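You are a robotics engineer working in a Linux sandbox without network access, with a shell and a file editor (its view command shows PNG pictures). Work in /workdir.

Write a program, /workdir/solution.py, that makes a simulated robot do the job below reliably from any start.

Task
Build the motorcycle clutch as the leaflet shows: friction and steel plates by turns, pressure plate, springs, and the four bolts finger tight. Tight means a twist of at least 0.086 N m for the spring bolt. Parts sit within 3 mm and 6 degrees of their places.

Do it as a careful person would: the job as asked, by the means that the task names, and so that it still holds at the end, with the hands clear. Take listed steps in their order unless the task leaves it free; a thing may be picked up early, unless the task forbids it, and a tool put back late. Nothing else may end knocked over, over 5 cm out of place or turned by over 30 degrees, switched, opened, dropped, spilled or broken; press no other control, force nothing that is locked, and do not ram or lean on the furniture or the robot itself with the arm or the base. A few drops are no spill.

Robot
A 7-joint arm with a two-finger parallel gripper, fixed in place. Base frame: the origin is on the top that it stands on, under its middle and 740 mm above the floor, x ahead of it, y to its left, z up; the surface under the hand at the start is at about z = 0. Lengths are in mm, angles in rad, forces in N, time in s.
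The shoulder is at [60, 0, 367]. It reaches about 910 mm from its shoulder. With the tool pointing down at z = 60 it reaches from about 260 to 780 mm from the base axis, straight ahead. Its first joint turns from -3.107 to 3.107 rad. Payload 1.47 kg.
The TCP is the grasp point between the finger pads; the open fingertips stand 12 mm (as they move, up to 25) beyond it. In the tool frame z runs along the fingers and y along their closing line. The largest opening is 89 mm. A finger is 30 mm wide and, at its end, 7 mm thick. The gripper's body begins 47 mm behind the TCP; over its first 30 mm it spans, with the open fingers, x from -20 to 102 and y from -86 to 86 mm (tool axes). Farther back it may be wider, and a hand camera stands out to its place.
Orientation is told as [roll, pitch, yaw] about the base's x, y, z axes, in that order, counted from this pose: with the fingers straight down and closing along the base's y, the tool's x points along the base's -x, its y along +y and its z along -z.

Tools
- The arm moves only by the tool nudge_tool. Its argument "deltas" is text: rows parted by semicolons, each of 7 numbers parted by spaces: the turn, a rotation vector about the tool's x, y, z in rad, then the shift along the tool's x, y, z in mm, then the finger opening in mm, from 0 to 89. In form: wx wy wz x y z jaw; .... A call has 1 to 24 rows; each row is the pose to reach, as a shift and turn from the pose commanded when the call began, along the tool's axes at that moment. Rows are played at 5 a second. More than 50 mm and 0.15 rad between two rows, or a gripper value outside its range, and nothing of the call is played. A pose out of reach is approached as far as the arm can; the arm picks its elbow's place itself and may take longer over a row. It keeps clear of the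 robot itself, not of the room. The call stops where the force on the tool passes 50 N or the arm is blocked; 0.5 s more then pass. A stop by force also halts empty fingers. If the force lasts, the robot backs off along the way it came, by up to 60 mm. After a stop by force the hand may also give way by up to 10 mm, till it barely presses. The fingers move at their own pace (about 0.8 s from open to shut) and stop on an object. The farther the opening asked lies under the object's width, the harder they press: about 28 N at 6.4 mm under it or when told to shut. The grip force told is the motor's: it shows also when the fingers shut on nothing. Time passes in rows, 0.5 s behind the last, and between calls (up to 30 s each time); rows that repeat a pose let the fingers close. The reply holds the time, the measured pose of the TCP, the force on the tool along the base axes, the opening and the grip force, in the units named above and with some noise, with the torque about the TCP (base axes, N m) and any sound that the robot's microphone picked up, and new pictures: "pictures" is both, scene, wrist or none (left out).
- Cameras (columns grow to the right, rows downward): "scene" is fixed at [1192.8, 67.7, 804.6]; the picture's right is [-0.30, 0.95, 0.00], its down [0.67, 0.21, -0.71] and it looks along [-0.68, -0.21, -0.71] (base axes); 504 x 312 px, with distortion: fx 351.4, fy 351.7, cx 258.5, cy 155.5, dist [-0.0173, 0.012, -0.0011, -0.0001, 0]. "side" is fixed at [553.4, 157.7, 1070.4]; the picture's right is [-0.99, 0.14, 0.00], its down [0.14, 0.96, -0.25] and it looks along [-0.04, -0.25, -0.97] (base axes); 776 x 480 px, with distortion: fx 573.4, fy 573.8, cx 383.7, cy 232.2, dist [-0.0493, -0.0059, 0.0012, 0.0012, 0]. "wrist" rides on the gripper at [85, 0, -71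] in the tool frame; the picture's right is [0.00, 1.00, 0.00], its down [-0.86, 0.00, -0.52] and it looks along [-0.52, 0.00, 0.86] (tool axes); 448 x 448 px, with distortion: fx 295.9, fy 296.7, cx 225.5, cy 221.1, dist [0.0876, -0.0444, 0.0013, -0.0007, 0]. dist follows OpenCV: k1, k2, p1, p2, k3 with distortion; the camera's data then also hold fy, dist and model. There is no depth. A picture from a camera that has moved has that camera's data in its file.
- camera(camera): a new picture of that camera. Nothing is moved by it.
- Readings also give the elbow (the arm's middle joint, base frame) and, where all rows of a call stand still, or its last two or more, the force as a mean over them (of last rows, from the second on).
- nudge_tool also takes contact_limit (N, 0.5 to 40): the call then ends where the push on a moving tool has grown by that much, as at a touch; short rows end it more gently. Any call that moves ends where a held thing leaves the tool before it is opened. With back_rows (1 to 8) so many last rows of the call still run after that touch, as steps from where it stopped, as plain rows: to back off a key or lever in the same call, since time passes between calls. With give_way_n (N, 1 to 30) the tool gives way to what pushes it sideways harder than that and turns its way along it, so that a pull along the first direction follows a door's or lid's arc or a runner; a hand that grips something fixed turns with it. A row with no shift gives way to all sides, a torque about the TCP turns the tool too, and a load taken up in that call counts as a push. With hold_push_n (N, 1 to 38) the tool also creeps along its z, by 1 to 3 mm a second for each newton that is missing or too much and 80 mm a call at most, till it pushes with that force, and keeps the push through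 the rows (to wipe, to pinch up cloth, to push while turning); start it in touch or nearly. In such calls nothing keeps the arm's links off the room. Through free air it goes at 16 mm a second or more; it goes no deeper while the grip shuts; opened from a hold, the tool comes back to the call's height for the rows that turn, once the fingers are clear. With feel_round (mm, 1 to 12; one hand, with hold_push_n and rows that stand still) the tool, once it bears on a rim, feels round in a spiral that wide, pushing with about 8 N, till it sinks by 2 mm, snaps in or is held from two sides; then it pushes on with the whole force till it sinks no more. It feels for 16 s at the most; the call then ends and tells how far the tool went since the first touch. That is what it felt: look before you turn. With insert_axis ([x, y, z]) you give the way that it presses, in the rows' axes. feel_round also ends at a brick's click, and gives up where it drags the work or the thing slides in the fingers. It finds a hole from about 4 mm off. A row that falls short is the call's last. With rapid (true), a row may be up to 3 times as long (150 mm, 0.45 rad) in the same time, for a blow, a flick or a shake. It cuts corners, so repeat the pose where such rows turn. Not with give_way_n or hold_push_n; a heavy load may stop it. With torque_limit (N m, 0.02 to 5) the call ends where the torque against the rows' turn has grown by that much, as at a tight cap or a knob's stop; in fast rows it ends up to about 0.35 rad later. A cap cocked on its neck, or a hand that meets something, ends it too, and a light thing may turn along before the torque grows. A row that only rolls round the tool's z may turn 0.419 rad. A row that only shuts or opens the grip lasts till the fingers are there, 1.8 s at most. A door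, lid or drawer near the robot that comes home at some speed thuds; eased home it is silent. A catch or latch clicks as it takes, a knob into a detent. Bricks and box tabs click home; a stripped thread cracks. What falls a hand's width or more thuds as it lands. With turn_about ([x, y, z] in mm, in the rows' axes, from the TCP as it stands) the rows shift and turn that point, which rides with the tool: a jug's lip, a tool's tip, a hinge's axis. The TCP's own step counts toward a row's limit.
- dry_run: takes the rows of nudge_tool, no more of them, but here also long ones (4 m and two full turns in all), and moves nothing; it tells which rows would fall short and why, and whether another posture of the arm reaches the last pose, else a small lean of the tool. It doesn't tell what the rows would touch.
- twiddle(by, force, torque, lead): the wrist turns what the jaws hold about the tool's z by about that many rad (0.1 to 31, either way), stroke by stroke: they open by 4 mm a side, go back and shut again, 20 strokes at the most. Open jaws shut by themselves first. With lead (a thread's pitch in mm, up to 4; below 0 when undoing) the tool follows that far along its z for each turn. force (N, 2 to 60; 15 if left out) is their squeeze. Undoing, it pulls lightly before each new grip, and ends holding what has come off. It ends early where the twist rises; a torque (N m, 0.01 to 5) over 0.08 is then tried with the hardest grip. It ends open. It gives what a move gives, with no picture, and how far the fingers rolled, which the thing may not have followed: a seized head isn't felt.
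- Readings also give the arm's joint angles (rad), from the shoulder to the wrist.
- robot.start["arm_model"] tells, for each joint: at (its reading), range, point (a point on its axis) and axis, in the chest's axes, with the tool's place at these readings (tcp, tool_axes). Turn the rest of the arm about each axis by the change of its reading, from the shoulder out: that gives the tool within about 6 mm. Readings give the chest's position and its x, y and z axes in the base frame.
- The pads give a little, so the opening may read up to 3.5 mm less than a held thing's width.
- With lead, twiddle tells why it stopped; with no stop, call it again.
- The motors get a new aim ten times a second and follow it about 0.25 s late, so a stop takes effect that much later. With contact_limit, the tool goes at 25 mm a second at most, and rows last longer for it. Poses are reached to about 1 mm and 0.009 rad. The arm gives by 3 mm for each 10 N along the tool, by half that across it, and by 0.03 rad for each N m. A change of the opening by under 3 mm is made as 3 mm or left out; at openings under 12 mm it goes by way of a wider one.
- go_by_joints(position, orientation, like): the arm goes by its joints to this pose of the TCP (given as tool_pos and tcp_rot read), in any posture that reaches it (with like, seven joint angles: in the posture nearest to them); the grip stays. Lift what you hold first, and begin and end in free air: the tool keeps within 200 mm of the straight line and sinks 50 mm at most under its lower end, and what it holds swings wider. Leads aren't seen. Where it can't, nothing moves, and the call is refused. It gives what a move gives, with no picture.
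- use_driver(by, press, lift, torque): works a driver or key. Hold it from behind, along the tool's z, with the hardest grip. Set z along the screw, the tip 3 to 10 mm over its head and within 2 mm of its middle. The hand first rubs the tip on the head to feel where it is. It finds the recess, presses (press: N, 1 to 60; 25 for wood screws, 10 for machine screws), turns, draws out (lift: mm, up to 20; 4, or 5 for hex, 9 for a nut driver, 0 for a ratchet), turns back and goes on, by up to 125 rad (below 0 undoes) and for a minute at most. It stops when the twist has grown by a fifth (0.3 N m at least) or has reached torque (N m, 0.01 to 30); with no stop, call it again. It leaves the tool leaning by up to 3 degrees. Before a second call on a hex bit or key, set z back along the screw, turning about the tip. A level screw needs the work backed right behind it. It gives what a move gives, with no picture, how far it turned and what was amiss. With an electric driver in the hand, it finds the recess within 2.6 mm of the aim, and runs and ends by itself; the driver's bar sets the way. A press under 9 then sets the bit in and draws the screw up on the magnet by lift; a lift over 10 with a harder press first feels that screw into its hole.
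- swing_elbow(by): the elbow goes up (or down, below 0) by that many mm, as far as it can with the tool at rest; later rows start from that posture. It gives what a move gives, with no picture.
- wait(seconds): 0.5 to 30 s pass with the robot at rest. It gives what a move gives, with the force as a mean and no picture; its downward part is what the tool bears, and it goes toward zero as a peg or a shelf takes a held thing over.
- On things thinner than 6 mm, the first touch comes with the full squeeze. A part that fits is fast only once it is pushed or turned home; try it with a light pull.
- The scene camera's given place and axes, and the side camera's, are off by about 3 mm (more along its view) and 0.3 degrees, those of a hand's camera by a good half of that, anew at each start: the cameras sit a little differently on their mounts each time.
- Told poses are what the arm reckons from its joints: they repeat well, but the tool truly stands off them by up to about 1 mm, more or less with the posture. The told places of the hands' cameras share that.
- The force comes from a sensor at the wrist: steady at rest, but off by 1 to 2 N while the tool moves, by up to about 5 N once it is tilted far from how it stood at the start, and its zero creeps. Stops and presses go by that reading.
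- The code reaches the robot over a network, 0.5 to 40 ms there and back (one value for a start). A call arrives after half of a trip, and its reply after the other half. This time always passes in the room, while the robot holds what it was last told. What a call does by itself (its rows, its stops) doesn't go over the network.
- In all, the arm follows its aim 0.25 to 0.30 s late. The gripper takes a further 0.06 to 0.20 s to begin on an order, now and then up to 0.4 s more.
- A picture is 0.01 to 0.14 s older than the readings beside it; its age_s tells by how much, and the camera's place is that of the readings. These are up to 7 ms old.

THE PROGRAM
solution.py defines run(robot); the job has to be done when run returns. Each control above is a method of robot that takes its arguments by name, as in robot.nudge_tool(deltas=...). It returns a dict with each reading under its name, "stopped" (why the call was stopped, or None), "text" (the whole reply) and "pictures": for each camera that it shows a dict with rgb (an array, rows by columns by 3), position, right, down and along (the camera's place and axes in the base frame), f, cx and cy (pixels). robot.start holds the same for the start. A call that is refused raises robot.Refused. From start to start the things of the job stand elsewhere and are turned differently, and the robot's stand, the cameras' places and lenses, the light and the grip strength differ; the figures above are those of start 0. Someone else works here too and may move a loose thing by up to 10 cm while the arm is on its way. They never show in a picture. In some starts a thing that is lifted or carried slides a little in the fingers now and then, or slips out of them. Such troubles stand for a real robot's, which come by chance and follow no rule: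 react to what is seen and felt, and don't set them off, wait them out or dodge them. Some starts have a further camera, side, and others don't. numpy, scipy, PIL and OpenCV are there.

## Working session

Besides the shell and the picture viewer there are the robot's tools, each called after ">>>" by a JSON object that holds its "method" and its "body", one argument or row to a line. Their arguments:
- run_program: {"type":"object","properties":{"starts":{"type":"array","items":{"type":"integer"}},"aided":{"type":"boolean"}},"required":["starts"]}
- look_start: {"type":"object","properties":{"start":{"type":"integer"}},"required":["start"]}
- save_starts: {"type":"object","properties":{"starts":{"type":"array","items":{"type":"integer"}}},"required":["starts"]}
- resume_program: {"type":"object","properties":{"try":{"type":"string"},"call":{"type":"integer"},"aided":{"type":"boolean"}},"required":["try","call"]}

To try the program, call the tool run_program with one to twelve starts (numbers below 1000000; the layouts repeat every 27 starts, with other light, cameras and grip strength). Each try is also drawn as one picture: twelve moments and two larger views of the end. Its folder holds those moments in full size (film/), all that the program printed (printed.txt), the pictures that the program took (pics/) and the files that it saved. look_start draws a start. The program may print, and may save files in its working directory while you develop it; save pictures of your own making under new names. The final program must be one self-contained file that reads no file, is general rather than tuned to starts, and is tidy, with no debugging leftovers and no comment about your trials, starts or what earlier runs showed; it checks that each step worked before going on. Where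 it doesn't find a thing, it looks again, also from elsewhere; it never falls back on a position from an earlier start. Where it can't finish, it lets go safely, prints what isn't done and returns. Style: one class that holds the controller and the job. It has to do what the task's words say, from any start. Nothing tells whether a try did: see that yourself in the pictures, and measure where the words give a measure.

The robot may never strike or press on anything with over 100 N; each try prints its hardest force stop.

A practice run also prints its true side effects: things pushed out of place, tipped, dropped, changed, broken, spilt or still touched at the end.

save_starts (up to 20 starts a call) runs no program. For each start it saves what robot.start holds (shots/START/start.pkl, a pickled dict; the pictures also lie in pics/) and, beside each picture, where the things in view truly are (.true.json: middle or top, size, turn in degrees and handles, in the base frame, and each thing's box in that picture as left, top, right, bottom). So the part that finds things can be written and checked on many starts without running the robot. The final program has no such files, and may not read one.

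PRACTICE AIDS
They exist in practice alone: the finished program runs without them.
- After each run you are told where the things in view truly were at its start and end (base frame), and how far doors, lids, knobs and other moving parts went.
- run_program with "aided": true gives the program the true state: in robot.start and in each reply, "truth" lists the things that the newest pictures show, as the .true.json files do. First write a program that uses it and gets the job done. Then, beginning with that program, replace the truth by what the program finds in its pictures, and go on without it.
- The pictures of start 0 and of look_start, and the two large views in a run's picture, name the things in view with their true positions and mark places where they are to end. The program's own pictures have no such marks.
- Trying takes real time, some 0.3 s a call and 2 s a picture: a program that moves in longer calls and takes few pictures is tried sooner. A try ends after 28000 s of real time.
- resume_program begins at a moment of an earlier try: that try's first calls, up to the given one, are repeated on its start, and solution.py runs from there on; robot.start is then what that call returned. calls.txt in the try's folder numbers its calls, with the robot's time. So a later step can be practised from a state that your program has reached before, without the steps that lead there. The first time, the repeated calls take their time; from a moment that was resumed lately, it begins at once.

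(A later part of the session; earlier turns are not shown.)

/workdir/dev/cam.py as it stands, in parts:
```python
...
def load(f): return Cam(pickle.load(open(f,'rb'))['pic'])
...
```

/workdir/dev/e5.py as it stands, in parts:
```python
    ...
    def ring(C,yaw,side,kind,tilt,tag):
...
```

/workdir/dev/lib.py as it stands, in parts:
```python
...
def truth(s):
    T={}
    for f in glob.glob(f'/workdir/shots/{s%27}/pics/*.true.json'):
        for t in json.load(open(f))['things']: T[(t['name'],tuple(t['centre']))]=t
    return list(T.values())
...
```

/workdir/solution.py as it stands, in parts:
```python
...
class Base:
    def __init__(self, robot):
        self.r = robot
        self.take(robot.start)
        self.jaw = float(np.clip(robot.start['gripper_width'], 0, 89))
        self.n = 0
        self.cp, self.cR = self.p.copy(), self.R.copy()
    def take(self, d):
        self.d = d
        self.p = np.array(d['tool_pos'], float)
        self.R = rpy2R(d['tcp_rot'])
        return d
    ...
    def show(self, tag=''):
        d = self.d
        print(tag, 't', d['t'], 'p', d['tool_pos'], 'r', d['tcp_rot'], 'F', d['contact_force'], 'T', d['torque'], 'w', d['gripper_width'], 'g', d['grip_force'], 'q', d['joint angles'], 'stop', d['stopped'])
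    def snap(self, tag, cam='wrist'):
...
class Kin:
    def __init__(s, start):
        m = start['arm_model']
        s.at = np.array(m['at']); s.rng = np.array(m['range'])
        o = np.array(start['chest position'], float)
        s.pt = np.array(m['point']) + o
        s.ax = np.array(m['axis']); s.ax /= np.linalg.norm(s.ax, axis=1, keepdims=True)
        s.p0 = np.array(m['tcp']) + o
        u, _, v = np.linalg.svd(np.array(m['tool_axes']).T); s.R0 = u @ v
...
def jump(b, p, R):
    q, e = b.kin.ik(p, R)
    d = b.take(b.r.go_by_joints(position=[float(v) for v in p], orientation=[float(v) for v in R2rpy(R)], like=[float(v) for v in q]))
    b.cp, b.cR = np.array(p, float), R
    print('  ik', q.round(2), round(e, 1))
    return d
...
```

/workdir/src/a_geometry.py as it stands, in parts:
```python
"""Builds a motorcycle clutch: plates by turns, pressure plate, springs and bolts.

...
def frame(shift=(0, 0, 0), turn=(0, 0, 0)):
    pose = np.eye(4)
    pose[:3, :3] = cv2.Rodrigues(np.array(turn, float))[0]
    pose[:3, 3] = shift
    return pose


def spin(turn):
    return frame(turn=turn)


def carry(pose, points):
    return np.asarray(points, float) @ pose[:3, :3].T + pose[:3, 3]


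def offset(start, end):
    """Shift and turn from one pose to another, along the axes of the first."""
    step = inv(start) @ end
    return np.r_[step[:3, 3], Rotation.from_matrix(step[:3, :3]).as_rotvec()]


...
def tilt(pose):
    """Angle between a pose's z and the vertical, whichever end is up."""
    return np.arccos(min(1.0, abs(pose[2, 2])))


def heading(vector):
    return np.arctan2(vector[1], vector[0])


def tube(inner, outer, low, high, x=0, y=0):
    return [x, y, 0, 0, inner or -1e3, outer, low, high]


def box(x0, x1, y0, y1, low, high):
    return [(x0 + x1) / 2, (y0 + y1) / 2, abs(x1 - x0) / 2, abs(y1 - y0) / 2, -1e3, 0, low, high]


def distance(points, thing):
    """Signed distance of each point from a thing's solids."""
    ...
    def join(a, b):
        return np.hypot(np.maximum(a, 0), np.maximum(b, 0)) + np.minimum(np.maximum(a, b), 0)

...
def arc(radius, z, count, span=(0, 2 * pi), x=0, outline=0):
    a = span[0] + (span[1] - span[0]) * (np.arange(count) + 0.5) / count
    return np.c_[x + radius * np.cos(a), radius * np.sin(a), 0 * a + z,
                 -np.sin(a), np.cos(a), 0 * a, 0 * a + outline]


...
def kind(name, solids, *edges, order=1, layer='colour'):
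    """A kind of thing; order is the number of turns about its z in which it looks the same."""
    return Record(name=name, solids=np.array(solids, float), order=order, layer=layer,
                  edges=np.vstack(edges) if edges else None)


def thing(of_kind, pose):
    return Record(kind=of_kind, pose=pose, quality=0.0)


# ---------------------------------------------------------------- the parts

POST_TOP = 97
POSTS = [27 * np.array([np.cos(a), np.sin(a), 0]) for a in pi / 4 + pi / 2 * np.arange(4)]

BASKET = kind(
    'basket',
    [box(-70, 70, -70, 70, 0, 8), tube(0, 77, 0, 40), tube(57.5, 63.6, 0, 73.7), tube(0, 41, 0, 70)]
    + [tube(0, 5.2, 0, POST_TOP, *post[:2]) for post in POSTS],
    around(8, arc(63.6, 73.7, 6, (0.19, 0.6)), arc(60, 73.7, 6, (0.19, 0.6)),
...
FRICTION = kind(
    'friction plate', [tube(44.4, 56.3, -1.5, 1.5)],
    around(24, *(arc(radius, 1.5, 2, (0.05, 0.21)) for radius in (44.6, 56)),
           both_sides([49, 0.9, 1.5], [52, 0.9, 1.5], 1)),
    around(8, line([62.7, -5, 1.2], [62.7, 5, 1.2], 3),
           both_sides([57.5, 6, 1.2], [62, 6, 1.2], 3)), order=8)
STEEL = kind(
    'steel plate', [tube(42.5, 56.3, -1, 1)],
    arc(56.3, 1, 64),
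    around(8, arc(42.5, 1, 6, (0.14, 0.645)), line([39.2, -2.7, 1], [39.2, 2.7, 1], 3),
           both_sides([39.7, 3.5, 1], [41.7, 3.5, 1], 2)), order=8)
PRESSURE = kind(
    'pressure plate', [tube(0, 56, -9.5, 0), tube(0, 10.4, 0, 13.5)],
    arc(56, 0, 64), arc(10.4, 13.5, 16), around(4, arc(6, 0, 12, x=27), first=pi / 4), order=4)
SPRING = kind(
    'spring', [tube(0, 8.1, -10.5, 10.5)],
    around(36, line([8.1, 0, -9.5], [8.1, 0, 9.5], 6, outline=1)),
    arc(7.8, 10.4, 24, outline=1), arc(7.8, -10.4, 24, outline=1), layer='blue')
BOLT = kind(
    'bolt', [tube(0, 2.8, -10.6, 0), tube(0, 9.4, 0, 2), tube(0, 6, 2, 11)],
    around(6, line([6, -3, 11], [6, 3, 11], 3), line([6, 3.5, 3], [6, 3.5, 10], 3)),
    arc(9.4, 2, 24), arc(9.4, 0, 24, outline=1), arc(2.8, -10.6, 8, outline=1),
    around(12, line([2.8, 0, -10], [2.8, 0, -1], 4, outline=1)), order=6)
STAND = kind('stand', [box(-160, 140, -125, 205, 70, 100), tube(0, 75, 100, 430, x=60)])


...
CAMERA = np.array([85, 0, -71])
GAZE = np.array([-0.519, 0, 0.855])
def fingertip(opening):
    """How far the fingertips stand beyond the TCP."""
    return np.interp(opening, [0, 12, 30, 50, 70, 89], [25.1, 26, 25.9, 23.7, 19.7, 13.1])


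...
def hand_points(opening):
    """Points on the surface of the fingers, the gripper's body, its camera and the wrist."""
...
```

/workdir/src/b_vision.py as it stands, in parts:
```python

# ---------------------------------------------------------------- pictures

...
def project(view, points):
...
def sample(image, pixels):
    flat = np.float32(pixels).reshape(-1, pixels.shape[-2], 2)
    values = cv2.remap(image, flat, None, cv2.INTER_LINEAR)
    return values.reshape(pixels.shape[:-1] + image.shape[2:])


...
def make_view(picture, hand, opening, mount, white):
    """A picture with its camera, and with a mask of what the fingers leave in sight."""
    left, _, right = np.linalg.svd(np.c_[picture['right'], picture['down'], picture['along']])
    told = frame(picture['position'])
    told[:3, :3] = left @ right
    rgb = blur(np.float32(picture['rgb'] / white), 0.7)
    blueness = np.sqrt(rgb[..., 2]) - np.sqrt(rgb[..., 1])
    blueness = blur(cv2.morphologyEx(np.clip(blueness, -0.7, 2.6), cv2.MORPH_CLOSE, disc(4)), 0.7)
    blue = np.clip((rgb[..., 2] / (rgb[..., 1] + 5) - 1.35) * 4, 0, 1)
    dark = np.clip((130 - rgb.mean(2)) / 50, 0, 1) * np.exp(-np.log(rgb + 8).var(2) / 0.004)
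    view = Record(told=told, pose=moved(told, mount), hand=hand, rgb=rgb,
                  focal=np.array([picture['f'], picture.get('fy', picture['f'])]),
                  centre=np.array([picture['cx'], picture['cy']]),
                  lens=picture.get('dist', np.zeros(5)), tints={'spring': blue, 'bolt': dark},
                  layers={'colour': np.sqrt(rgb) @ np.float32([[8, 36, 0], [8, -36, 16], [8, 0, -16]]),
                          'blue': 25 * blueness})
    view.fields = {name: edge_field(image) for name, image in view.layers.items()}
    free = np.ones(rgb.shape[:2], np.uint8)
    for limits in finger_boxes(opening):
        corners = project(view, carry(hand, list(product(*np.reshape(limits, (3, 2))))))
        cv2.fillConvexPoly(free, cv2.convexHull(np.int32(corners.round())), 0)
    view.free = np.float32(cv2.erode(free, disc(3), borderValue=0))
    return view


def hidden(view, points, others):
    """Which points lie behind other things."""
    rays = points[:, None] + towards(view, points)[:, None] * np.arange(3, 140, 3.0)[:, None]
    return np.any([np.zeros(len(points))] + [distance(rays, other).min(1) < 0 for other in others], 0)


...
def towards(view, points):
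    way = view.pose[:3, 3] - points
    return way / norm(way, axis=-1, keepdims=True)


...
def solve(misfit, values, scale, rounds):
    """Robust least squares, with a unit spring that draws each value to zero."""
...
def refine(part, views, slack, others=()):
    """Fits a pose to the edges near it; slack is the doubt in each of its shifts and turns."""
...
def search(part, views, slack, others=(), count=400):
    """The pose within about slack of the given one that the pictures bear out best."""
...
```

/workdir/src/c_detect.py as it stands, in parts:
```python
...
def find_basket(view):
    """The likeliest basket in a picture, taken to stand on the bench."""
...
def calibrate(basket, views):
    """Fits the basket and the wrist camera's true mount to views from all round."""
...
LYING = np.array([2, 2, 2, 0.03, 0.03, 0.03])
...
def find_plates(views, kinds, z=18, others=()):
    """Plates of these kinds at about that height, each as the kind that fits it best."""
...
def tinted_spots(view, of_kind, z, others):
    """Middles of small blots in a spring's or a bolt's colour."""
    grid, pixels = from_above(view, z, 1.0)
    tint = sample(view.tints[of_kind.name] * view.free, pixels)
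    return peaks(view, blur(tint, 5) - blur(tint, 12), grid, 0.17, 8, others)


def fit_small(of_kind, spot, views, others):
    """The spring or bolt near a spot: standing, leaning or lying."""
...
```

View /workdir/v/m.png

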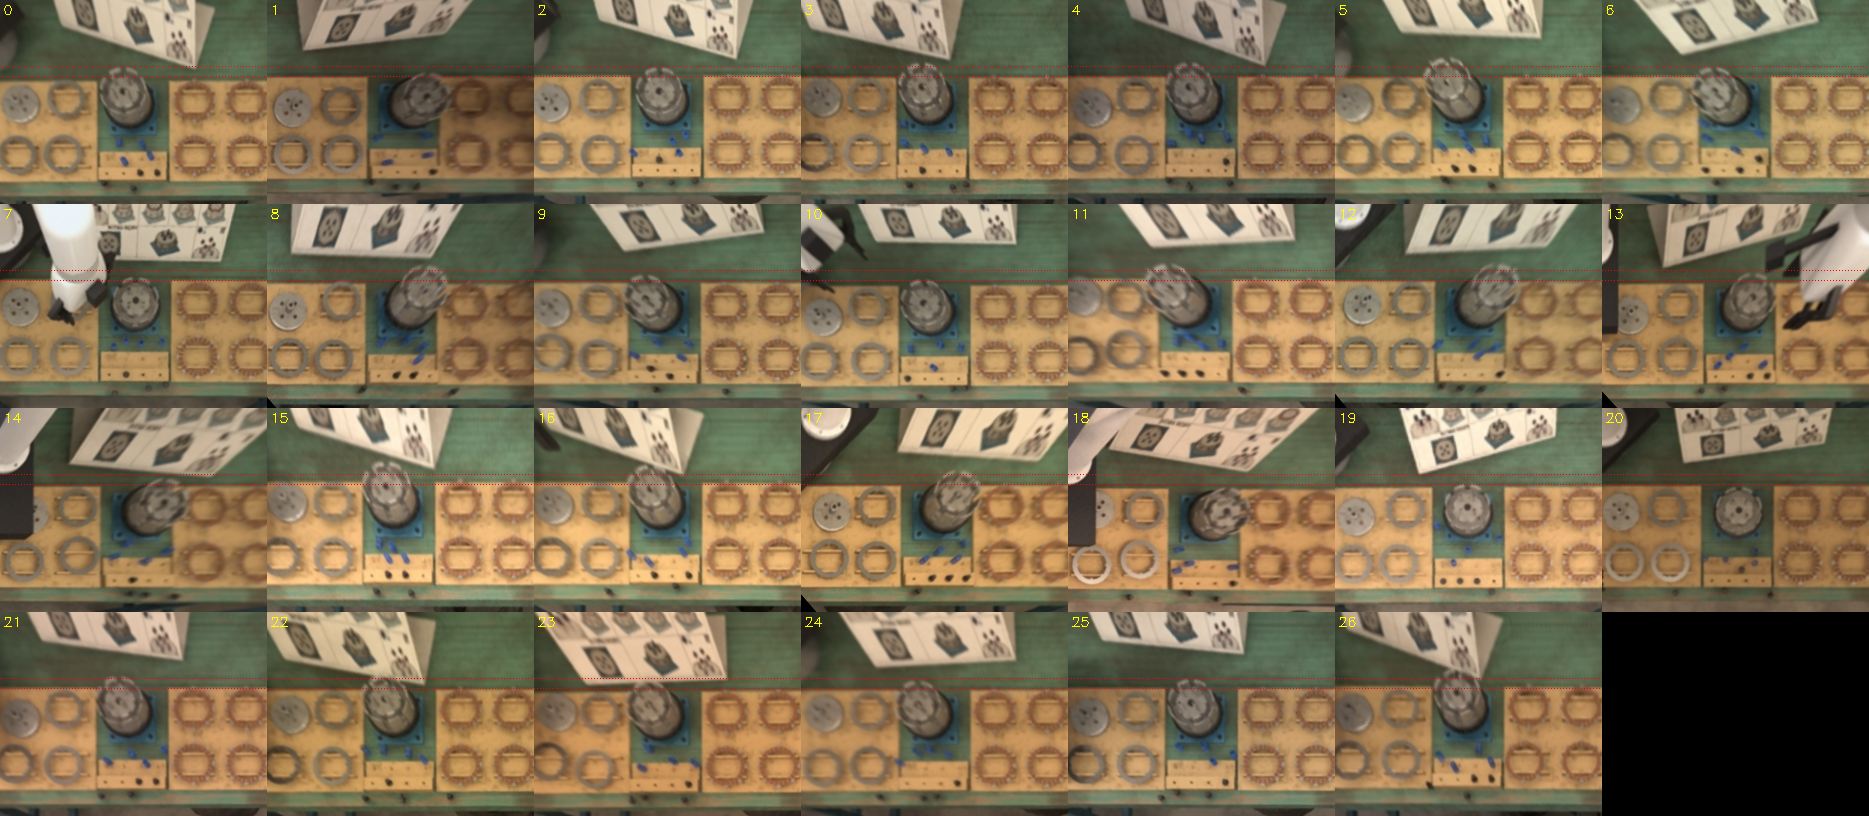

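```bash
cd /workdir; python3 - <<'EOF'
s=open('/workdir/src/a_geometry.py').read()
s=s.replace("""STAND = kind('stand', [box(-160, 140, -125, 205, 70, 100), tube(0, 75, 100, 430, x=60)])
""","""STAND = kind('stand', [box(-160, 140, -125, 205, 70, 100), tube(0, 75, 100, 430, x=60),
                       tube(0, 45, 100, 900, -100, 170)])
RAILS = kind('rails', [box(-70, 70, side * 26.5, side * 32.5, 0, 15.5) for side in (1, -1)])
LEAFLET = kind('room of the leaflet', [box(-330, 330, -450, -108 - z / 4, z, z + 40) for z in range(0, 280, 40)])
RINGS, SMALL = (FRICTION, STEEL), (SPRING, BOLT)
PLATES = (FRICTION, STEEL, PRESSURE)
""")
s=s.replace('''    return Record(name=name, solids=np.array(solids, float), order=order, layer=layer,
                  edges=np.vstack(edges) if edges else None)''','''    solids = np.array(solids, float)
    size = np.max(norm(abs(solids[:, :2]) + solids[:, 2:4], axis=1) + solids[:, 5])
    return Record(name=name, solids=solids, size=np.hypot(size, abs(solids[:, 6:]).max()),
                  edges=np.vstack(edges) if edges else None, order=order, layer=layer)''')
s=s.replace('''def thing(of_kind, pose):
    return Record(kind=of_kind, pose=pose, quality=0.0)
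''','''def thing(of_kind, pose):
    return Record(kind=of_kind, pose=pose, quality=0.0)


def gaps(points, things):
    """Each point's distance from the nearest of the things; exact up to 30 mm."""
    least = np.full(points.shape[:-1], 30.0)
    for other in things:
        near = norm(points - other.pose[:3, 3], axis=-1) < other.kind.size + 30
        if near.any():
            least[near] = np.minimum(least[near], distance(points[near], other))
    return least
''')
s+='''

def grasp_pose(point, closing, up, lean, shift, depth, opening):
    """The hand with a point between its pads: depth from their tips and shift from their middle."""
    pose = frame(point)
    pose[:3, :3] = np.c_[np.cross(up, closing), closing, -up]
    return pose @ spin(lean) @ frame([-shift, 0, depth - fingertip(opening)])


def view_pose(target, range_, yaw, lean):
    """The hand with its camera aimed at a target; at a lean of 0.55 it looks straight down."""
    pose = spin(Z * yaw) @ spin(Y * (lean + pi))
    return frame(target - carry(pose, CAMERA + GAZE * range_)) @ pose


# ---------------------------------------------------------------- the arm

def make_arm(start):
    model, chest = start['arm_model'], np.array(start['chest position'], float)
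    left, _, right = np.linalg.svd(np.transpose(model['tool_axes']))
    tool = frame(model['tcp'] + chest)
    tool[:3, :3] = left @ right
    axes = np.array(model['axis'])
    return Record(at=np.array(model['at']), points=model['point'] + chest, tool=tool,
                  axes=axes / norm(axes, axis=1, keepdims=True), limits=np.transpose(model['range']))


def arm_pose(arm, angles):
    """The hand's pose, and each joint's place and axis."""
    pose, points, axes = np.eye(4), [], []
    for point, axis, change in zip(arm.points, arm.axes, angles - arm.at):
        points.append(carry(pose, point))
        axes.append(pose[:3, :3] @ axis)
        step = spin(axis * change)
        step[:3, 3] = point - step[:3, :3] @ point
        pose = pose @ step
    return pose @ arm.tool, np.array(points), np.array(axes)


def arm_angles(arm, goal):
    """Joint angles for a pose, elbow up and as near to a plane as can be; None if out of reach."""
    azimuth = heading(goal[:3, 3] - goal[:3, 2] * 250 - arm.points[0])
    rest = np.array([azimuth, 0.3, 0, 2, 0, 0.8, azimuth - heading(goal[:3, 1]) - pi / 2])
    low, high = arm.limits + [[0.08], [-0.08]]
    low[3], low[6], high[6] = 0.55, -np.inf, np.inf
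    angles = rest
    for pull in (3e-3, 1e-6):
        pulls = pull * np.array([0.5, 0, 1, 0, 0.5, 0, 0])
        for _ in range(25):
            pose, points, axes = arm_pose(arm, angles)
            error = np.r_[(goal - pose)[:3, 3] / 300, cv2.Rodrigues(goal[:3, :3] @ pose[:3, :3].T)[0].ravel()]
            slopes = np.c_[np.cross(axes, pose[:3, 3] - points) / 300, axes]
            stiff = 1e-3 + 10 * ((angles <= low) | (angles >= high))
            step = np.linalg.solve(slopes @ slopes.T + np.diag(pulls + stiff), slopes @ error + pulls * (rest - angles))
            angles = np.clip(angles + step * min(1, 0.4 / abs(step).max()), low, high)
            if abs(step).max() < 3e-3:
                break
    angles[6] = (angles[6] + pi) % (2 * pi) - pi
    return angles if norm(error) < 3e-3 and all(abs(angles[[2, 4, 6]]) < [1, 2, 2.95]) else None


def arm_strain(angles):
    """A cost for postures that are twisted or near a joint's limit."""
    excess = [abs(angles[2]) - 0.2, abs(angles[4]) / 2 - 0.4, abs(angles[6]) - 2.4,
              0.9 - angles[3], 3 * (angles[3] - 2.9)]
    return 8 * np.maximum(excess, 0).sum()
'''
open('/workdir/src/a_geometry.py','w').write(s)
s=open('/workdir/src/b_vision.py').read()
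s=s.replace("return np.any([np.zeros(len(points))] + [distance(rays, other).min(1) < 0 for other in others], 0)","return gaps(rays, others).min(1) < 0")
s=s.replace("tints={'spring': blue, 'bolt': dark},","tints={'spring': blue, 'bolt': dark, 'wood': np.float32(wood)},")
s=s.replace("    view = Record(told","    wood = (rgb[..., 0] > rgb[..., 1]) & (rgb[..., 1] > 1.28 * rgb[..., 2])\n    view = Record(told")
open('/workdir/src/b_vision.py','w').write(s)
EOF
cat >> src/c_detect.py <<'EOF'


def ground(views, points):
    """The height of the bench under points, or of the wooden boards that lie on it."""
    level = points * [1, 1, 0] + BOARD * Z
    wood = [sample(view.tints['wood'] * view.free, project(view, level)) for view in views]
    return BOARD * (np.max(wood, 0) > 0.3)
EOF
sed -i 's/^POST_TOP = 97/BOARD, POST_TOP = 6, 97/' src/a_geometry.py
cat > src/d_plan.py <<'EOF'


# ---------------------------------------------------------------- ways to hold a part

def grasp(part, cost, point, closing, up, lean, shift, depths, width, spare):
    """One way to take a part; depths are the least and the best depth of the point in the pads."""
    return Record(cost=cost, least=depths[0], depth=depths[1], width=width, opening=width + spare,
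                  pose=grasp_pose(carry(part.pose, point), closing, up, lean, shift, depths[1], width))


def ring_grasps(ring):
    """Pinches of the rim, across a tab or a tooth."""
    radius, width = (52.2, 21) if ring.kind is FRICTION else (47.7, 17)
    up = ring.pose[:3, 2] * np.sign(ring.pose[2, 2])
    for k, side, roll, pitch in product(range(8), (1, -1), (0, 0.15, -0.15, 0.3, -0.3), (0, 0.12, -0.12)):
        way = carry(spin(Z * k * pi / 4), X)
        rise = width / 2 * abs(roll) + 10 * abs(pitch)
        yield grasp(ring, 15 * abs(roll) + 30 * abs(pitch), radius * way, side * ring.pose[:3, :3] @ way, up,
                    [roll, pitch, 0], 0, (rise - 1.5, rise + 3.5), width, 9)


def boss_grasps(plate):
    """Grips of the pressure plate's boss."""
    for k, pitch in product(range(16), (0, 0.15, -0.15, 0.3, -0.3, 0.45, -0.45, 0.6, -0.6, 0.7, -0.7)):
        shift = -12 * pitch
        height = 1.5 + (15 - abs(shift)) * np.sin(abs(pitch))
        yield grasp(plate, 10 * abs(pitch), height * Z, carry(spin(Z * k * pi / 8), Y), Z,
                    Y * pitch, shift, (-1, 0), 20.8, 12)


def small_grasps(part):
    """Grips of a spring's coils, a standing bolt's head or a lying bolt's flange."""
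    axis = part.pose[:3, 2] * (np.sign(part.pose[2, 2]) if part.kind is SPRING else 1)
    if axis[2] > 0.75:
        top = 11 * np.sign(part.pose[2, 2])
        width, pitches = (17, (0, 0.2, -0.2, 0.45, -0.45)) if part.kind is SPRING else (13.5, (0, 0.2, -0.2))
        for k, pitch, shift in product(range(24), pitches, (0, 8, -8)):
            closing = np.cross(axis, part.pose[:3, :3] @ carry(spin(Z * k * pi / 12), Y))
            if part.kind is SPRING or k % 4 == 0 or abs(axis[2]) > 0.97:
                depth = (9 if part.kind is SPRING else 6.5) - 6 * abs(pitch)
                corner = part.kind is BOLT and (k % 4 > 0) + (k % 4 == 2)
                yield grasp(part, 15 * abs(pitch) + abs(shift) / 2 + 2 * corner, top * Z, closing, axis,
                            Y * pitch, shift, (4.5, depth), width, 9)
    else:
        closing = np.cross(axis, Z)
        point, width = (0 * Z, 17) if part.kind is SPRING else (Z, 19)
        for side, pitch, shift in product((1, -1), np.arange(-1.2, 1.21, 0.15), (0, 4.5, -4.5, 9, -9)):
            yield grasp(part, 6 * abs(abs(pitch) - 0.75) + abs(shift) / 9, point, side * closing / norm(closing),
                        Z, Y * pitch, shift, (3, 7), width, 8)


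def grasps(part):
    return (ring_grasps if part.kind in RINGS else boss_grasps if part.kind is PRESSURE else small_grasps)(part)


def cheapest(options, surcharge):
    """The option with the least cost and surcharge; dear ones are not even looked at."""
    best, least = None, np.inf
    for option in sorted(options, key=lambda option: option.cost):
        if option.cost + 1 > least:
            break
        total = option.cost + surcharge(option, least - option.cost)
        if total < least:
            best, least, option.total = option, total, total
    return best
EOF
cat > src/e_job.py <<'EOF'


# ---------------------------------------------------------------- the robot and its job

CRUISE = 135


class ClutchBuilder:
    def __init__(self, robot):
        self.robot, self.arm = robot, make_arm(robot.start)
        self.mount, self.white = np.zeros(6), np.ones(3)
        self.fixed, self.loose, self.fitted = [thing(STAND, frame())], [], []
        self.basket = self.bench = self.held = None
        self.opening = 89
        self.note(robot.start)

    # ------------------------------------------------------------ moving

    def note(self, reply):
        self.hand = frame(reply['tool_pos'])
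        self.hand[:3, :3] = Rotation.from_euler('xyz', reply['tcp_rot']).as_matrix() * [-1, 1, -1]
        self.angles, self.width = np.array(reply['joint angles']), reply['gripper_width']
        return reply

    def nudge(self, steps, **options):
        rows = ('%.4f %.4f %.4f %.3f %.3f %.3f %.1f' % (*step[3:], *step[:3], self.opening) for step in steps)
        return self.note(self.robot.nudge_tool(deltas='; '.join(rows), **options))

    def glide(self, goal, pace=30, **options):
        """Goes straight to a pose at so many mm a row; tells why it stopped short, if it did."""
        while True:
            step = offset(self.hand, goal)
            rows = int(max(norm(step[:3]) / pace, norm(step[3:]) / 0.12)) + 1
            stopped = self.nudge([step * (k + 1) / rows for k in range(min(rows, 24))], **options)['stopped']
            if stopped or rows <= 24:
                return stopped

    def move(self, goal, pace=30, **options):
        stopped = self.glide(goal, pace, **options)
        if stopped or norm(offset(self.hand, goal)[:3]) > 5:
            raise RuntimeError(f'a move fell short: {stopped}')

    def settle(self, goal, within=0.3):
        """Takes up the joints' play till the hand is right at a pose."""
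        for _ in range(6):
            error = offset(self.hand, goal)
            if norm(error[:3]) < within and norm(error[3:]) < 0.012:
                return
            self.move(goal)

    def set_opening(self, opening):
        self.opening = opening
        self.nudge([np.zeros(6)] * 4)

    def things(self, *without):
        return [other for other in self.fixed + self.fitted + self.loose
                if not any(other is left_out for left_out in without)]

    def clearance(self, pose, opening, things, held=None):
        """The hand's least distance from things and the bench, with more asked of its upper parts."""
        points = hand_points(round(opening))
        if held:
            points = np.vstack([points, carry(held.pose, held.kind.edges[::3, :3])])
        margins, points = np.clip(-points[:, 2] / 12, 0, 15), carry(pose, points)
        bench = np.where(margins > 0, points[:, 2] - BOARD, 30)
        return (np.minimum(gaps(points, things), bench) - margins).min()

    def arm_is_clear(self, angles):
        joints = arm_pose(self.arm, angles)[1]
        points = np.vstack([np.linspace(joints[2], joints[4], 7), joints[6]])
        grown = points[:, None] + 60 * np.vstack([np.eye(3), -np.eye(3)])
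        return gaps(grown, self.fixed).min() > 0 and grown[..., 2].min() > 30

    def posture(self, pose):
        angles = arm_angles(self.arm, pose)
        return angles if angles is not None and self.arm_is_clear(angles) else None

    def way_up(self, pose, opening, things, held=None):
        """A pose above everything on the bench with a free straight way from this one, or None."""
        points = hand_points(round(opening))
        if held:
            points = np.vstack([points, carry(held.pose, held.kind.edges[::3, :3])])
        rise = CRUISE - carry(pose, points)[:, 2].min()
        if rise <= 0:
            return pose
        outward = (pose[:3, 3] - self.arm.points[0]) * [1, 1, 0]
        outward /= norm(outward)
        back = -pose[:3, 2] / max(-pose[2, 2], 0.6)
        for way in (Z, back * [1, 1, 0] + Z, Z + 0.8 * outward, Z - 0.6 * outward):
            steps = [frame(way * rise * share) @ pose for share in (0.1, 0.25, 0.45, 0.7, 1)]
            if (all(self.clearance(step, opening, things, held) > 0.5 for step in steps)
                    and self.posture(steps[-1]) is not None):
                return steps[-1]
        return None

    def swing(self, goal):
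        """Goes by the joints between two poses in free air."""
        angles = self.posture(goal)
        way = np.linspace(self.angles, angles, 14)[1:-1]
        if any(self.clearance(arm_pose(self.arm, step)[0], self.opening, self.fixed, self.held) < 3
               or not self.arm_is_clear(step) for step in way):
            print('DETOUR')
        turn = Rotation.from_matrix(goal[:3, :3] * [-1, 1, -1]).as_euler('xyz')
        reply = self.note(self.robot.go_by_joints(
            position=goal[:3, 3].tolist(), orientation=turn.tolist(), like=angles.tolist()))
        if reply['stopped']:
            raise RuntimeError(f'a move fell short: {reply["stopped"]}')

    def travel(self, goal, *without):
        """Goes up, over and down to a pose."""
        things = self.things(*without)
        start, end = (self.way_up(pose, self.opening, things, self.held) for pose in (self.hand, goal))
        if end is None:
            raise RuntimeError('no free way')
        if start is not self.hand:
            self.move(frame(Z * 100) @ self.hand if start is None else start)
        self.swing(end)
        if end is not goal:
            self.move(goal)

    # ------------------------------------------------------------ looking

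    def look(self):
        reply = self.nudge([np.zeros(6)], pictures='wrist')
        return make_view(reply['pictures']['wrist'], self.hand, self.width, self.mount, self.white)

    def look_at(self, target, range_, slant, unlike=()):
        """Takes a picture of a spot, slanted by about that much and from a side unlike earlier views."""
        things, options = self.things(), []
        for yaw, lean in product(np.arange(12) * pi / 6, (-0.15, 0.1, 0.3, 0.55, 0.8, 1.0)):
            pose = view_pose(target, range_, yaw, lean)
            gaze = pose[:3, :3] @ GAZE
            cost = 10 * abs(abs(lean - 0.55) - slant) + norm(offset(self.hand, pose)[3:]) + 2 * abs(lean)
            cost += sum(30 * max(0, 0.75 - norm(gaze + towards(view, target))) for view in unlike)
            options.append(Record(pose=pose, cost=cost))

        def surcharge(option, _):
            eye = Record(pose=option.pose @ frame(CAMERA))
            blind = hidden(eye, target + 14 * np.array([X, -X, Y, -Y]), self.fixed).mean()
            angles = self.posture(option.pose) if self.clearance(option.pose, 89, things) > 12 else None
            if angles is None or self.way_up(option.pose, 89, things) is None:
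                return np.inf
            return 25 * blind + arm_strain(angles)

        option = cheapest(options, surcharge)
        if option is None:
            raise RuntimeError('no place to look from')
        self.travel(option.pose)
        return self.look()

    def locate_basket(self):
        """Finds the basket from high above, then tells the bench's front by where the wood lies."""
        self.move(frame(Z * max(0, 400 - self.hand[2, 3])) @ self.hand)
        for azimuth, reach in product((0, -0.5, 0.5), (500, 700)):
            self.swing(view_pose(carry(spin(Z * azimuth), X * reach), 560, azimuth + pi, 0.55 + (reach - 500) / 800))
            basket = find_basket(self.look())
            if basket and basket.quality > 0.3:
                spot = basket.pose[:3, 3]
                self.swing(view_pose(spot, 520, heading(spot) + pi, 0.6))
                view = self.look()
                basket = find_basket(view)
                if basket and basket.quality > 0.35:
                    break
        else:
            raise LookupError('the basket is not to be seen')
        hub = np.median(sample(view.rgb, project(view, carry(basket.pose, arc(16, 70, 24)[:, :3]))), 0)
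        self.white = self.white * hub / hub[1]
        view = self.look()
        behind = np.array(list(product(range(-80, 81, 10), range(-210, -120, 10), [0])), float)
        self.bench = min((basket.pose @ spin(Z * k * pi / 2) for k in range(4)),
                         key=lambda pose: ground([view], carry(pose, behind)).mean())
        self.basket = basket
        self.fixed += [basket, thing(LEAFLET, self.bench)]
        return view

    def calibrate_camera(self, first):
        views, spot = [first], self.basket.pose[:3, 3] + 60 * Z
        azimuth = heading(spot - self.arm.points[0])
        for turn, lean, range_ in ((0, 0.5, 260), (0, 0.05, 180), (1.4, 0.1, 195), (2.6, 0, 210),
                                   (-1.4, 0.1, 195), (-2.6, 0, 210)):
            pose = view_pose(spot, range_, azimuth + pi + turn, lean)
            if self.posture(pose) is not None and self.clearance(pose, 89, self.fixed) > 8:
                self.travel(pose)
                views.append(self.look())
        basket, self.mount = calibrate(self.basket, views)
        if basket.quality < 0.45:
            raise LookupError('the views of the basket do not agree')
        self.basket.pose = basket.pose

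    def survey(self, kinds, wide=False):
        """Looks over the bench and notes the loose parts of these kinds."""
        self.set_opening(89)
        if kinds is PLATES:
            spots, range_ = [(-260, 60), (260, 60)], 400
        else:
            spots, range_ = [(-150, 200), (0, 170), (150, 200)], 300
        if wide:
            spots = list(product((-330, -110, 110, 330), (-40, 180)))
        self.loose = [part for part in self.loose if part.kind not in kinds]
        for spot in spots:
            self.take_stock([self.look_at(carry(self.bench, [*spot, 10]), range_, 0.3 * wide)], kinds)

    def take_stock(self, views, kinds):
        """Adds the loose parts in some views to those that are known."""
        others = self.fixed + self.fitted
        if kinds is PLATES:
            found = [part for part in find_plates(views, PLATES, 18, others) if part.quality > 0.27]
        else:
            found = [fit_small(of_kind, spot, views, others)
                     for of_kind in kinds for spot in tinted_spots(views[0], of_kind, 14, others)
                     if self.on_bench(spot)]
            found = [part for part in found if part.quality > 0.17]
        for part in found:
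            same = [known for known in self.loose if norm((known.pose - part.pose)[:2, 3]) < 14]
            if all(part.quality > known.quality for known in same):
                self.loose = [known for known in self.loose if not any(known is old for old in same)] + [part]

    def on_bench(self, spot):
        along, out, _ = carry(inv(self.bench), spot)
        return abs(along) < 480 and -130 < out < 270

    def inspect(self, part):
        """Looks closely at a known part and at what is around it; None if it is not there."""
        spot, small = part.pose[:3, 3], part.kind in SMALL
        self.set_opening(89)
        views = [self.look_at(spot, 190 if small else 260, 0.45 if small else 0.2)]
        if small:
            views.append(self.look_at(spot, 190, 0.45, views))
        near = [other for other in self.loose
                if other is part or small and other.kind in SMALL and norm(other.pose[:3, 3] - spot) < 60]
        self.loose, others = [other for other in self.things(*near) if other.kind in PLATES + SMALL
                              and not any(other is done for done in self.fitted)], self.fixed + self.fitted
        if small:
            for of_kind in SMALL:
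                for blot in (blot for view in views for blot in tinted_spots(view, of_kind, spot[2], others)):
                    if norm(blot - spot) < 60 and gaps(blot[None], self.loose)[0] > 3:
                        found = fit_small(of_kind, blot, views, others)
                        if found.quality > 0.22 and gaps(found.pose[None, :3, 3], self.loose)[0] > 0:
                            self.loose.append(found)
        else:
            found = refine(search(part, views, [8, 8, 6, 0.1, 0.1, 0.15], others), views, LYING, others)
            if found.quality > 0.3:
                self.loose.append(found)
        found = [other for other in self.loose if other.kind is part.kind and norm(other.pose[:3, 3] - spot) < 25]
        return min(found, key=lambda other: norm(other.pose[:3, 3] - spot), default=None), views

    def find(self, of_kind):
        """The next loose part of a kind, freshly seen, and the views of it."""
        kinds = SMALL if of_kind in SMALL else PLATES
        for wide in (None, False, True):
            if wide is not None:
                self.survey(kinds, wide)
            known = [part for part in self.loose if part.kind is of_kind]
            for part in sorted(known, key=lambda part: -part.quality):
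                part, views = self.inspect(part)
                if part:
                    return part, views
        raise LookupError(f'no {of_kind.name} is to be seen')

    # ------------------------------------------------------------ planning

    def plan_release(self, held, width, site, budget=np.inf):
        """Where the hand lets a part go into its place, as low as the fingers have room."""
        of_kind, things = held.kind, self.fixed + self.fitted
        turns = of_kind.order if of_kind in PLATES else 24
        rises = np.arange(*{'friction plate': (74, 83), 'steel plate': (74, 83), 'pressure plate': (88, 101),
                            'spring': (site[2, 3] + 2, 99), 'bolt': (103, 104)}[of_kind.name], 1.5) - site[2, 3]
        flip = spin(X * pi * (of_kind is not BOLT and held.pose[2, 2] > 0))
        azimuth, options = heading(site[:3, 3] - self.arm.points[0]), []
        for k in range(turns):
            target = site @ spin(Z * 2 * pi * k / turns) @ flip
            pose = target @ inv(held.pose)
            cost = 1.5 * abs((heading(pose[:3, 1]) - azimuth + 3 * pi / 2) % (2 * pi) - pi)
            options.append(Record(cost=cost, target=target, pose=pose))

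        def surcharge(option, _):
            if option.cost > budget:
                return np.inf
            for rise in rises:
                pose = frame(Z * rise) @ option.pose
                room = min(self.clearance(pose, opening, things) for opening in (width, width + 7))
                if room > 0.8:
                    break
            else:
                return np.inf
            angles, option.rise = self.posture(pose), rise
            if angles is None or self.way_up(frame(Z * (125 - site[2, 3])) @ option.pose, width, things) is None:
                return np.inf
            return arm_strain(angles) + (rise - rises[0]) / 3 + max(0, 2.5 - room)

        return cheapest(options, surcharge)

    def plan_grasp(self, part, views, site, failed):
        """The best way to take a part that also lets it be set in its place."""
        things, options = self.things(part), list(grasps(part))
        azimuth = heading(part.pose[:3, 3] - self.arm.points[0])
        for option in options:
            option.cost += abs((heading(option.pose[:3, 1]) - azimuth + 3 * pi / 2) % (2 * pi) - pi)
            option.cost += sum(8 for pose in failed if norm(offset(pose, option.pose) / [30, 30, 30, .5, .5, .5]) < 1)

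        def surcharge(option, budget):
            points = carry(option.pose, hand_points(round(option.opening)))
            points = points[points[:, 2] < 20]
            sunk = (ground(views, points) + 1 - points[:, 2]).max(initial=0) if len(points) else 0
            back = sunk / -option.pose[2, 2]
            if option.depth - back < option.least:
                return np.inf
            pose = option.pose = option.pose @ frame(-Z * back)
            option.depth -= back
            room = min(self.clearance(pose @ frame(-Z * out), option.opening, things) for out in (0, 12, 30, 60))
            cost = back + 1.5 * max(0, 4 - room)
            if room < 0.5 or cost > budget:
                return np.inf
            held, lifted = thing(part.kind, inv(pose) @ part.pose), frame(Z * 16) @ pose
            angles = self.posture(pose)
            if (angles is None or self.way_up(pose @ frame(-Z * 60), option.opening, things) is None
                    or self.way_up(lifted, option.width, things, held) is None):
                return np.inf
            cost += arm_strain(angles)
            release = self.plan_release(held, option.width, site, 2 * (budget - cost))
            return cost + release.total / 2 if release else np.inf

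        return cheapest(options, surcharge)

    # ------------------------------------------------------------ handling

    def pick(self, part, views, site, failed):
        plan = self.plan_grasp(part, views, site, failed)
        if plan is None:
            raise RuntimeError(f'no way to take the {part.kind.name}')
        failed.append(plan.pose)
        hold, others = inv(plan.pose) @ part.pose, self.fixed + self.fitted
        self.set_opening(plan.opening)
        self.travel(plan.pose @ frame(-Z * 60))
        for back in (25, 8):
            view = self.look()
            seen = refine(search(part, [view], [2.5, 2.5, 2.5, 0, 0, 0], others), [view], [0.1] * 6, others)
            seen = refine(thing(part.kind, seen.pose), [view], [1, 1, 1, 0.01, 0.01, 0.02], others)
            if seen.quality < 0.15:
                raise RuntimeError(f'the {part.kind.name} has moved')
            part.pose = seen.pose
            self.move(part.pose @ inv(hold) @ frame(-Z * back), 15, contact_limit=6)
        goal = part.pose @ inv(hold)
        self.settle(goal @ frame(-Z * 8), 0.5)
        self.glide(goal, 2.5, contact_limit=3)
        self.held = thing(part.kind, inv(self.hand) @ part.pose)
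        self.set_opening(0)
        self.loose = [other for other in self.loose if other is not part]
        if abs(self.width - plan.width) > 3:
            raise RuntimeError(f'the grip on the {part.kind.name} is {self.width} mm wide')
        self.held.pose[1, 3] = hold[1, 3]
        self.move(frame(Z * 16) @ self.hand, 8)

    def measure_held(self, view):
        """Finds the part in the fingers, where it may have slid."""
        part = thing(self.held.kind, view.hand @ self.held.pose)
        seen = refine(search(part, [view], [3, 3, 3, 0.06, 0.06, 0.06]), [view], [1, 1, 1, 0.03, 0.03, 0.03])
        self.held = thing(seen.kind, inv(view.hand) @ seen.pose)
        self.held.quality = seen.quality
        return seen

    def aim(self, seat):
        """Sights the held part and the basket in one picture; gives the hand's pose with the part seated."""
        view = self.look()
        part = self.measure_held(view)
        basket = refine(self.basket, [view], [1.5, 1.5, 1, 0.001, 0.001, 0.005], self.fitted + [part])
        return basket.pose @ seat @ inv(self.held.pose)

    def place(self, site):
        of_kind = self.held.kind
        self.measure_held(self.look())
        plan = self.plan_release(self.held, self.width, site)
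        if plan is None:
            raise RuntimeError(f'no way to set the {of_kind.name} in')
        seat = inv(self.basket.pose) @ plan.target
        above = POST_TOP - site[2, 3] - of_kind.solids[:, 6].min()
        self.travel(frame(Z * (above + 22)) @ plan.pose)
        self.move(frame(Z * (above + 5)) @ self.aim(seat), 10, contact_limit=5)
        goal = self.aim(seat)
        self.settle(frame(Z * (above + 2)) @ goal)
        if of_kind in RINGS:
            self.move(frame(Z * (plan.rise + 6)) @ goal, 5, contact_limit=4)
            self.settle(frame(Z * (plan.rise + 5)) @ goal, 0.5)
        self.glide(frame(Z * (plan.rise - 2 * (of_kind is BOLT))) @ goal, 2, contact_limit=3)
        self.short = (self.hand - goal)[2, 3] - plan.rise
        self.set_opening(self.width + 7)
        self.held = None
        if of_kind is not BOLT:
            self.move(frame(Z * 30) @ self.hand, 10)

    def tighten(self, site):
        for _ in range(5):
            reply = self.note(self.robot.twiddle(by=31, force=15, torque=0.12, lead=1.0))
            if reply['stopped']:
                break
        self.opening = self.width
        self.move(frame(Z * 30) @ self.hand, 10)

    def fit(self, of_kind, seat):
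        site, failed = self.basket.pose @ seat, []
        part, views = self.find(of_kind)
        self.pick(part, views, site, failed)
        self.place(site)
        if of_kind is BOLT:
            self.tighten(site)
        self.fitted.append(thing(of_kind, site))
        self.check(of_kind, site)

    def check(self, of_kind, site):
        view = self.look_at(self.basket.pose[:3, 3] + 70 * Z, 220, 0.3)

    def build(self):
        self.calibrate_camera(self.locate_basket())
        self.survey(PLATES)
        self.fixed += [thing(RAILS, frame(part.pose[:3, 3] * [1, 1, 0], Z * heading(self.bench[:3, 0])))
                       for part in self.loose if part.kind in RINGS]
        self.survey(SMALL)
        for of_kind, seat in STEPS:
            self.fit(of_kind, seat)


STEPS = ([(RINGS[k % 2], frame(Z * (51 + 2.3 * k))) for k in range(7)] + [(PRESSURE, frame(Z * 76))]
         + [(SPRING, frame(POSTS[k] + 87 * Z)) for k in (0, 2, 1, 3)]
         + [(BOLT, frame(POSTS[k] + POST_TOP * Z)) for k in (0, 2, 1, 3)])


def run(robot):
    ClutchBuilder(robot).build()
EOF
python3 - <<'EOF'
s=open('/workdir/src/a_geometry.py').read()
s=s.replace("    return Record(name=name, solids=solids, size=np.hypot(size, abs(solids[:, 6:]).max()),\n                  edges=np.vstack(edges) if edges else None, order=order, layer=layer)","    return Record(name=name, solids=solids, size=np.hypot(size, abs(solids[:, 6:]).max()),\n                  edges=np.vstack(edges) if edges else None, order=order, layer=layer)")
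open('/workdir/src/a_geometry.py','w').write(s)
EOF
cat > dev/tail.py <<'EOF'


# ---- development logging
import pickle as _pk, time as _t, traceback as _tb, os as _os, sys as _sys
np.set_printoptions(precision=1, suppress=True, linewidth=200)
_L = open('log.txt', 'w', buffering=1); _S = Record(n=0, calls=0, t0=_t.time(), t=0, truth=None, depth=0)
def log(*a): print('%4d %5.0f' % (_S.calls, _S.t), '  ' * _S.depth, *a, file=_L)
def _f(x):
    if isinstance(x, np.ndarray) and x.shape == (4, 4):
        return '<%.1f %.1f %.1f|y%.0f t%.1f>' % (*x[:3, 3], np.degrees(heading(x[:3, 1])) - 90, np.degrees(tilt(x)))
    if isinstance(x, Record):
        if hasattr(x, 'kind'): return '%s%sq%.2f' % (x.kind.name[:3], _f(x.pose), x.quality)
        if hasattr(x, 'told'): return 'v%d' % x.n
        if hasattr(x, 'name'): return x.name
        return '{' + ' '.join('%s=%s' % (k, _f(v)) for k, v in vars(x).items()) + '}'
    if isinstance(x, (list, tuple)): return '[' + ' '.join(map(_f, x)) + ']'
    if isinstance(x, float): return '%.2f' % x
    return str(x)
class _Robot:
    def __init__(s, r): s.r = r; s.start = r.start; s.Refused = r.Refused
    def __getattr__(s, name):
        def call(**kw):
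            _S.calls += 1
            try: d = getattr(s.r, name)(**kw)
            except Exception as e: log('REFUSED', name, e); raise
            _S.t = d.get('t', _S.t); _S.truth = d.get('truth', _S.truth); _S.last = d
            if d.get('stopped') or name == 'twiddle' or 'sound' in d.get('text', '') or 'heard' in d.get('text', ''):
                log('*', name, d.get('stopped'), d.get('tool_pos'), 'F', d.get('contact_force'), 'w', d.get('gripper_width'), {k: v for k, v in d.items() if k not in _KEYS})
            if name == 'go_by_joints' and abs(np.array(d['joint angles']) - kw['like']).max() > .3: log('POSTURE', np.round(kw['like'], 2).tolist(), d['joint angles'])
            return d
        return call
_KEYS = ['t', 'tool_pos', 'tcp_rot', 'contact_force', 'torque', 'gripper_width', 'grip_force', 'joint angles', 'elbow', 'chest position', 'chest axes', 'stopped', 'text', 'pictures', 'truth', 'mean force', "joints allow a turn about the tool's z of"]
def _wrap(name, after=None):
    f = getattr(ClutchBuilder, name)
    def g(self, *a, **k):
        t = _t.process_time(); _S.depth += 1
        try: r = f(self, *a, **k)
        except Exception as e:
            _S.depth -= 1; log(name, 'RAISED', repr(e)); raise
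        _S.depth -= 1
        if name == 'plan_release' and _sys._getframe(1).f_code.co_name == 'surcharge': return r
        log(name, _f(r) if r is not None else '', _f(after(self)) if after else '', '(%.0fs)' % (_t.process_time() - t) if _t.process_time() - t > 3 else '')
        return r
    setattr(ClutchBuilder, name, g)
_look = ClutchBuilder.look
def _look2(self):
    v = _look(self); _S.n += 1; v.n = _S.n
    _pk.dump(dict(pic=_S.last['pictures']['wrist'], hand=self.hand, jaw=self.width, mount=self.mount, white=self.white, truth=_S.last.get('truth'), by=_sys._getframe(1).f_code.co_name,
                  call=_S.calls, things=[(t.kind.name, t.pose.copy()) for t in self.things()], held=self.held and (self.held.kind.name, self.held.pose.copy())), open('v%03d.pkl' % _S.n, 'wb'))
    return v
ClutchBuilder.look = _look2
def _err(self):
    if not _S.truth or not self.held: return ''
    p = (self.hand @ self.held.pose)[:3, 3]; T = _S.truth['things'] if isinstance(_S.truth, dict) else _S.truth
    t = min(T, key=lambda t: norm(t['centre'] - p)); return 'true-est %s tilt %s' % (t['centre'] - p, t['tilt'])
for _n, _a in dict(locate_basket=lambda s: [s.basket, s.bench], calibrate_camera=lambda s: [s.basket, s.mount * [1, 1, 1, 1e3, 1e3, 1e3]], survey=lambda s: s.loose,
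                   inspect=None, plan_grasp=None, plan_release=None, pick=lambda s: [s.width, s.held, s.angles], measure_held=lambda s: [s.held, s.width, 'v%d' % _S.n, _err(s)],
                   place=lambda s: [s.hand, getattr(s, 'short', 0), s.angles], tighten=None, check=lambda s: 'v%d' % _S.n, is_seated=lambda s: 'v%d' % _S.n, insert_bolt=None, recover=None, let_go=None).items():
    if hasattr(ClutchBuilder, _n): _wrap(_n, _a)
_fit = ClutchBuilder.fit
def _fit2(self, of_kind, seat):
    log('=====', of_kind.name, len(self.fitted))
    _pk.dump({k: v for k, v in vars(self).items() if k not in ('robot',)}, open('state%d.pkl' % _S.calls, 'wb'))
    return _fit(self, of_kind, seat)
ClutchBuilder.fit = _fit2
_print = print
def print(*a, **k):
    if 'file' not in k: log('PRINT', *a)
    _print(*a, **k)
def run(robot):
    b = ClutchBuilder(_Robot(robot))
    try:
        if _os.path.exists('/workdir/dev/hook.py'): exec(open('/workdir/dev/hook.py').read(), globals(), dict(b=b))
        else: b.build()
    except Exception:
        _tb.print_exc(file=_L); _print('CRASH', _tb.format_exc()[-150:])
    _print('fitted', len(b.fitted), 'real', round(_t.time() - _S.t0))
EOF
cat > dev/mk <<'EOF'
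#!/bin/sh
cd /workdir; cat src/*.py dev/tail.py > solution.py; python3 -m py_compile solution.py
EOF
chmod +x dev/mk; dev/mk
cat > dev/t11.py <<'EOF'
exec(open('dev/lib.py').read())
st=pickle.load(open('shots/3/start.pkl','rb')); arm=make_arm(st)
for p,yaw,lean in (([510,0,60],pi,.5),([510,100,60],pi/2,.1),([850,150,10],pi,.8),([200,0,10],pi,.1),([510,0,60],pi+2.6,0),([510,0,60],pi+1.4,1.0)):
    t=time.time(); q=arm_angles(arm,view_pose(np.array(p),200,yaw,lean)); print(q,round(time.time()-t,3))
print(len(hand_points(30)))
EOF
python3 dev/t11.py
```

```text
[-0.    0.1  -0.    2.82  0.   -0.27 -0.  ] 0.002
[ 0.26  0.25 -0.03  2.26 -0.15  0.67  1.92] 0.001
[ 0.49  1.08 -0.31  1.57  0.17 -0.23  0.26] 0.003
None 0.005
[ 0.02  0.17 -0.    2.37 -0.    0.6  -2.58] 0.001
[-0.71  0.6   0.16  2.05  0.89  1.19 -2.61] 0.001
1000
```

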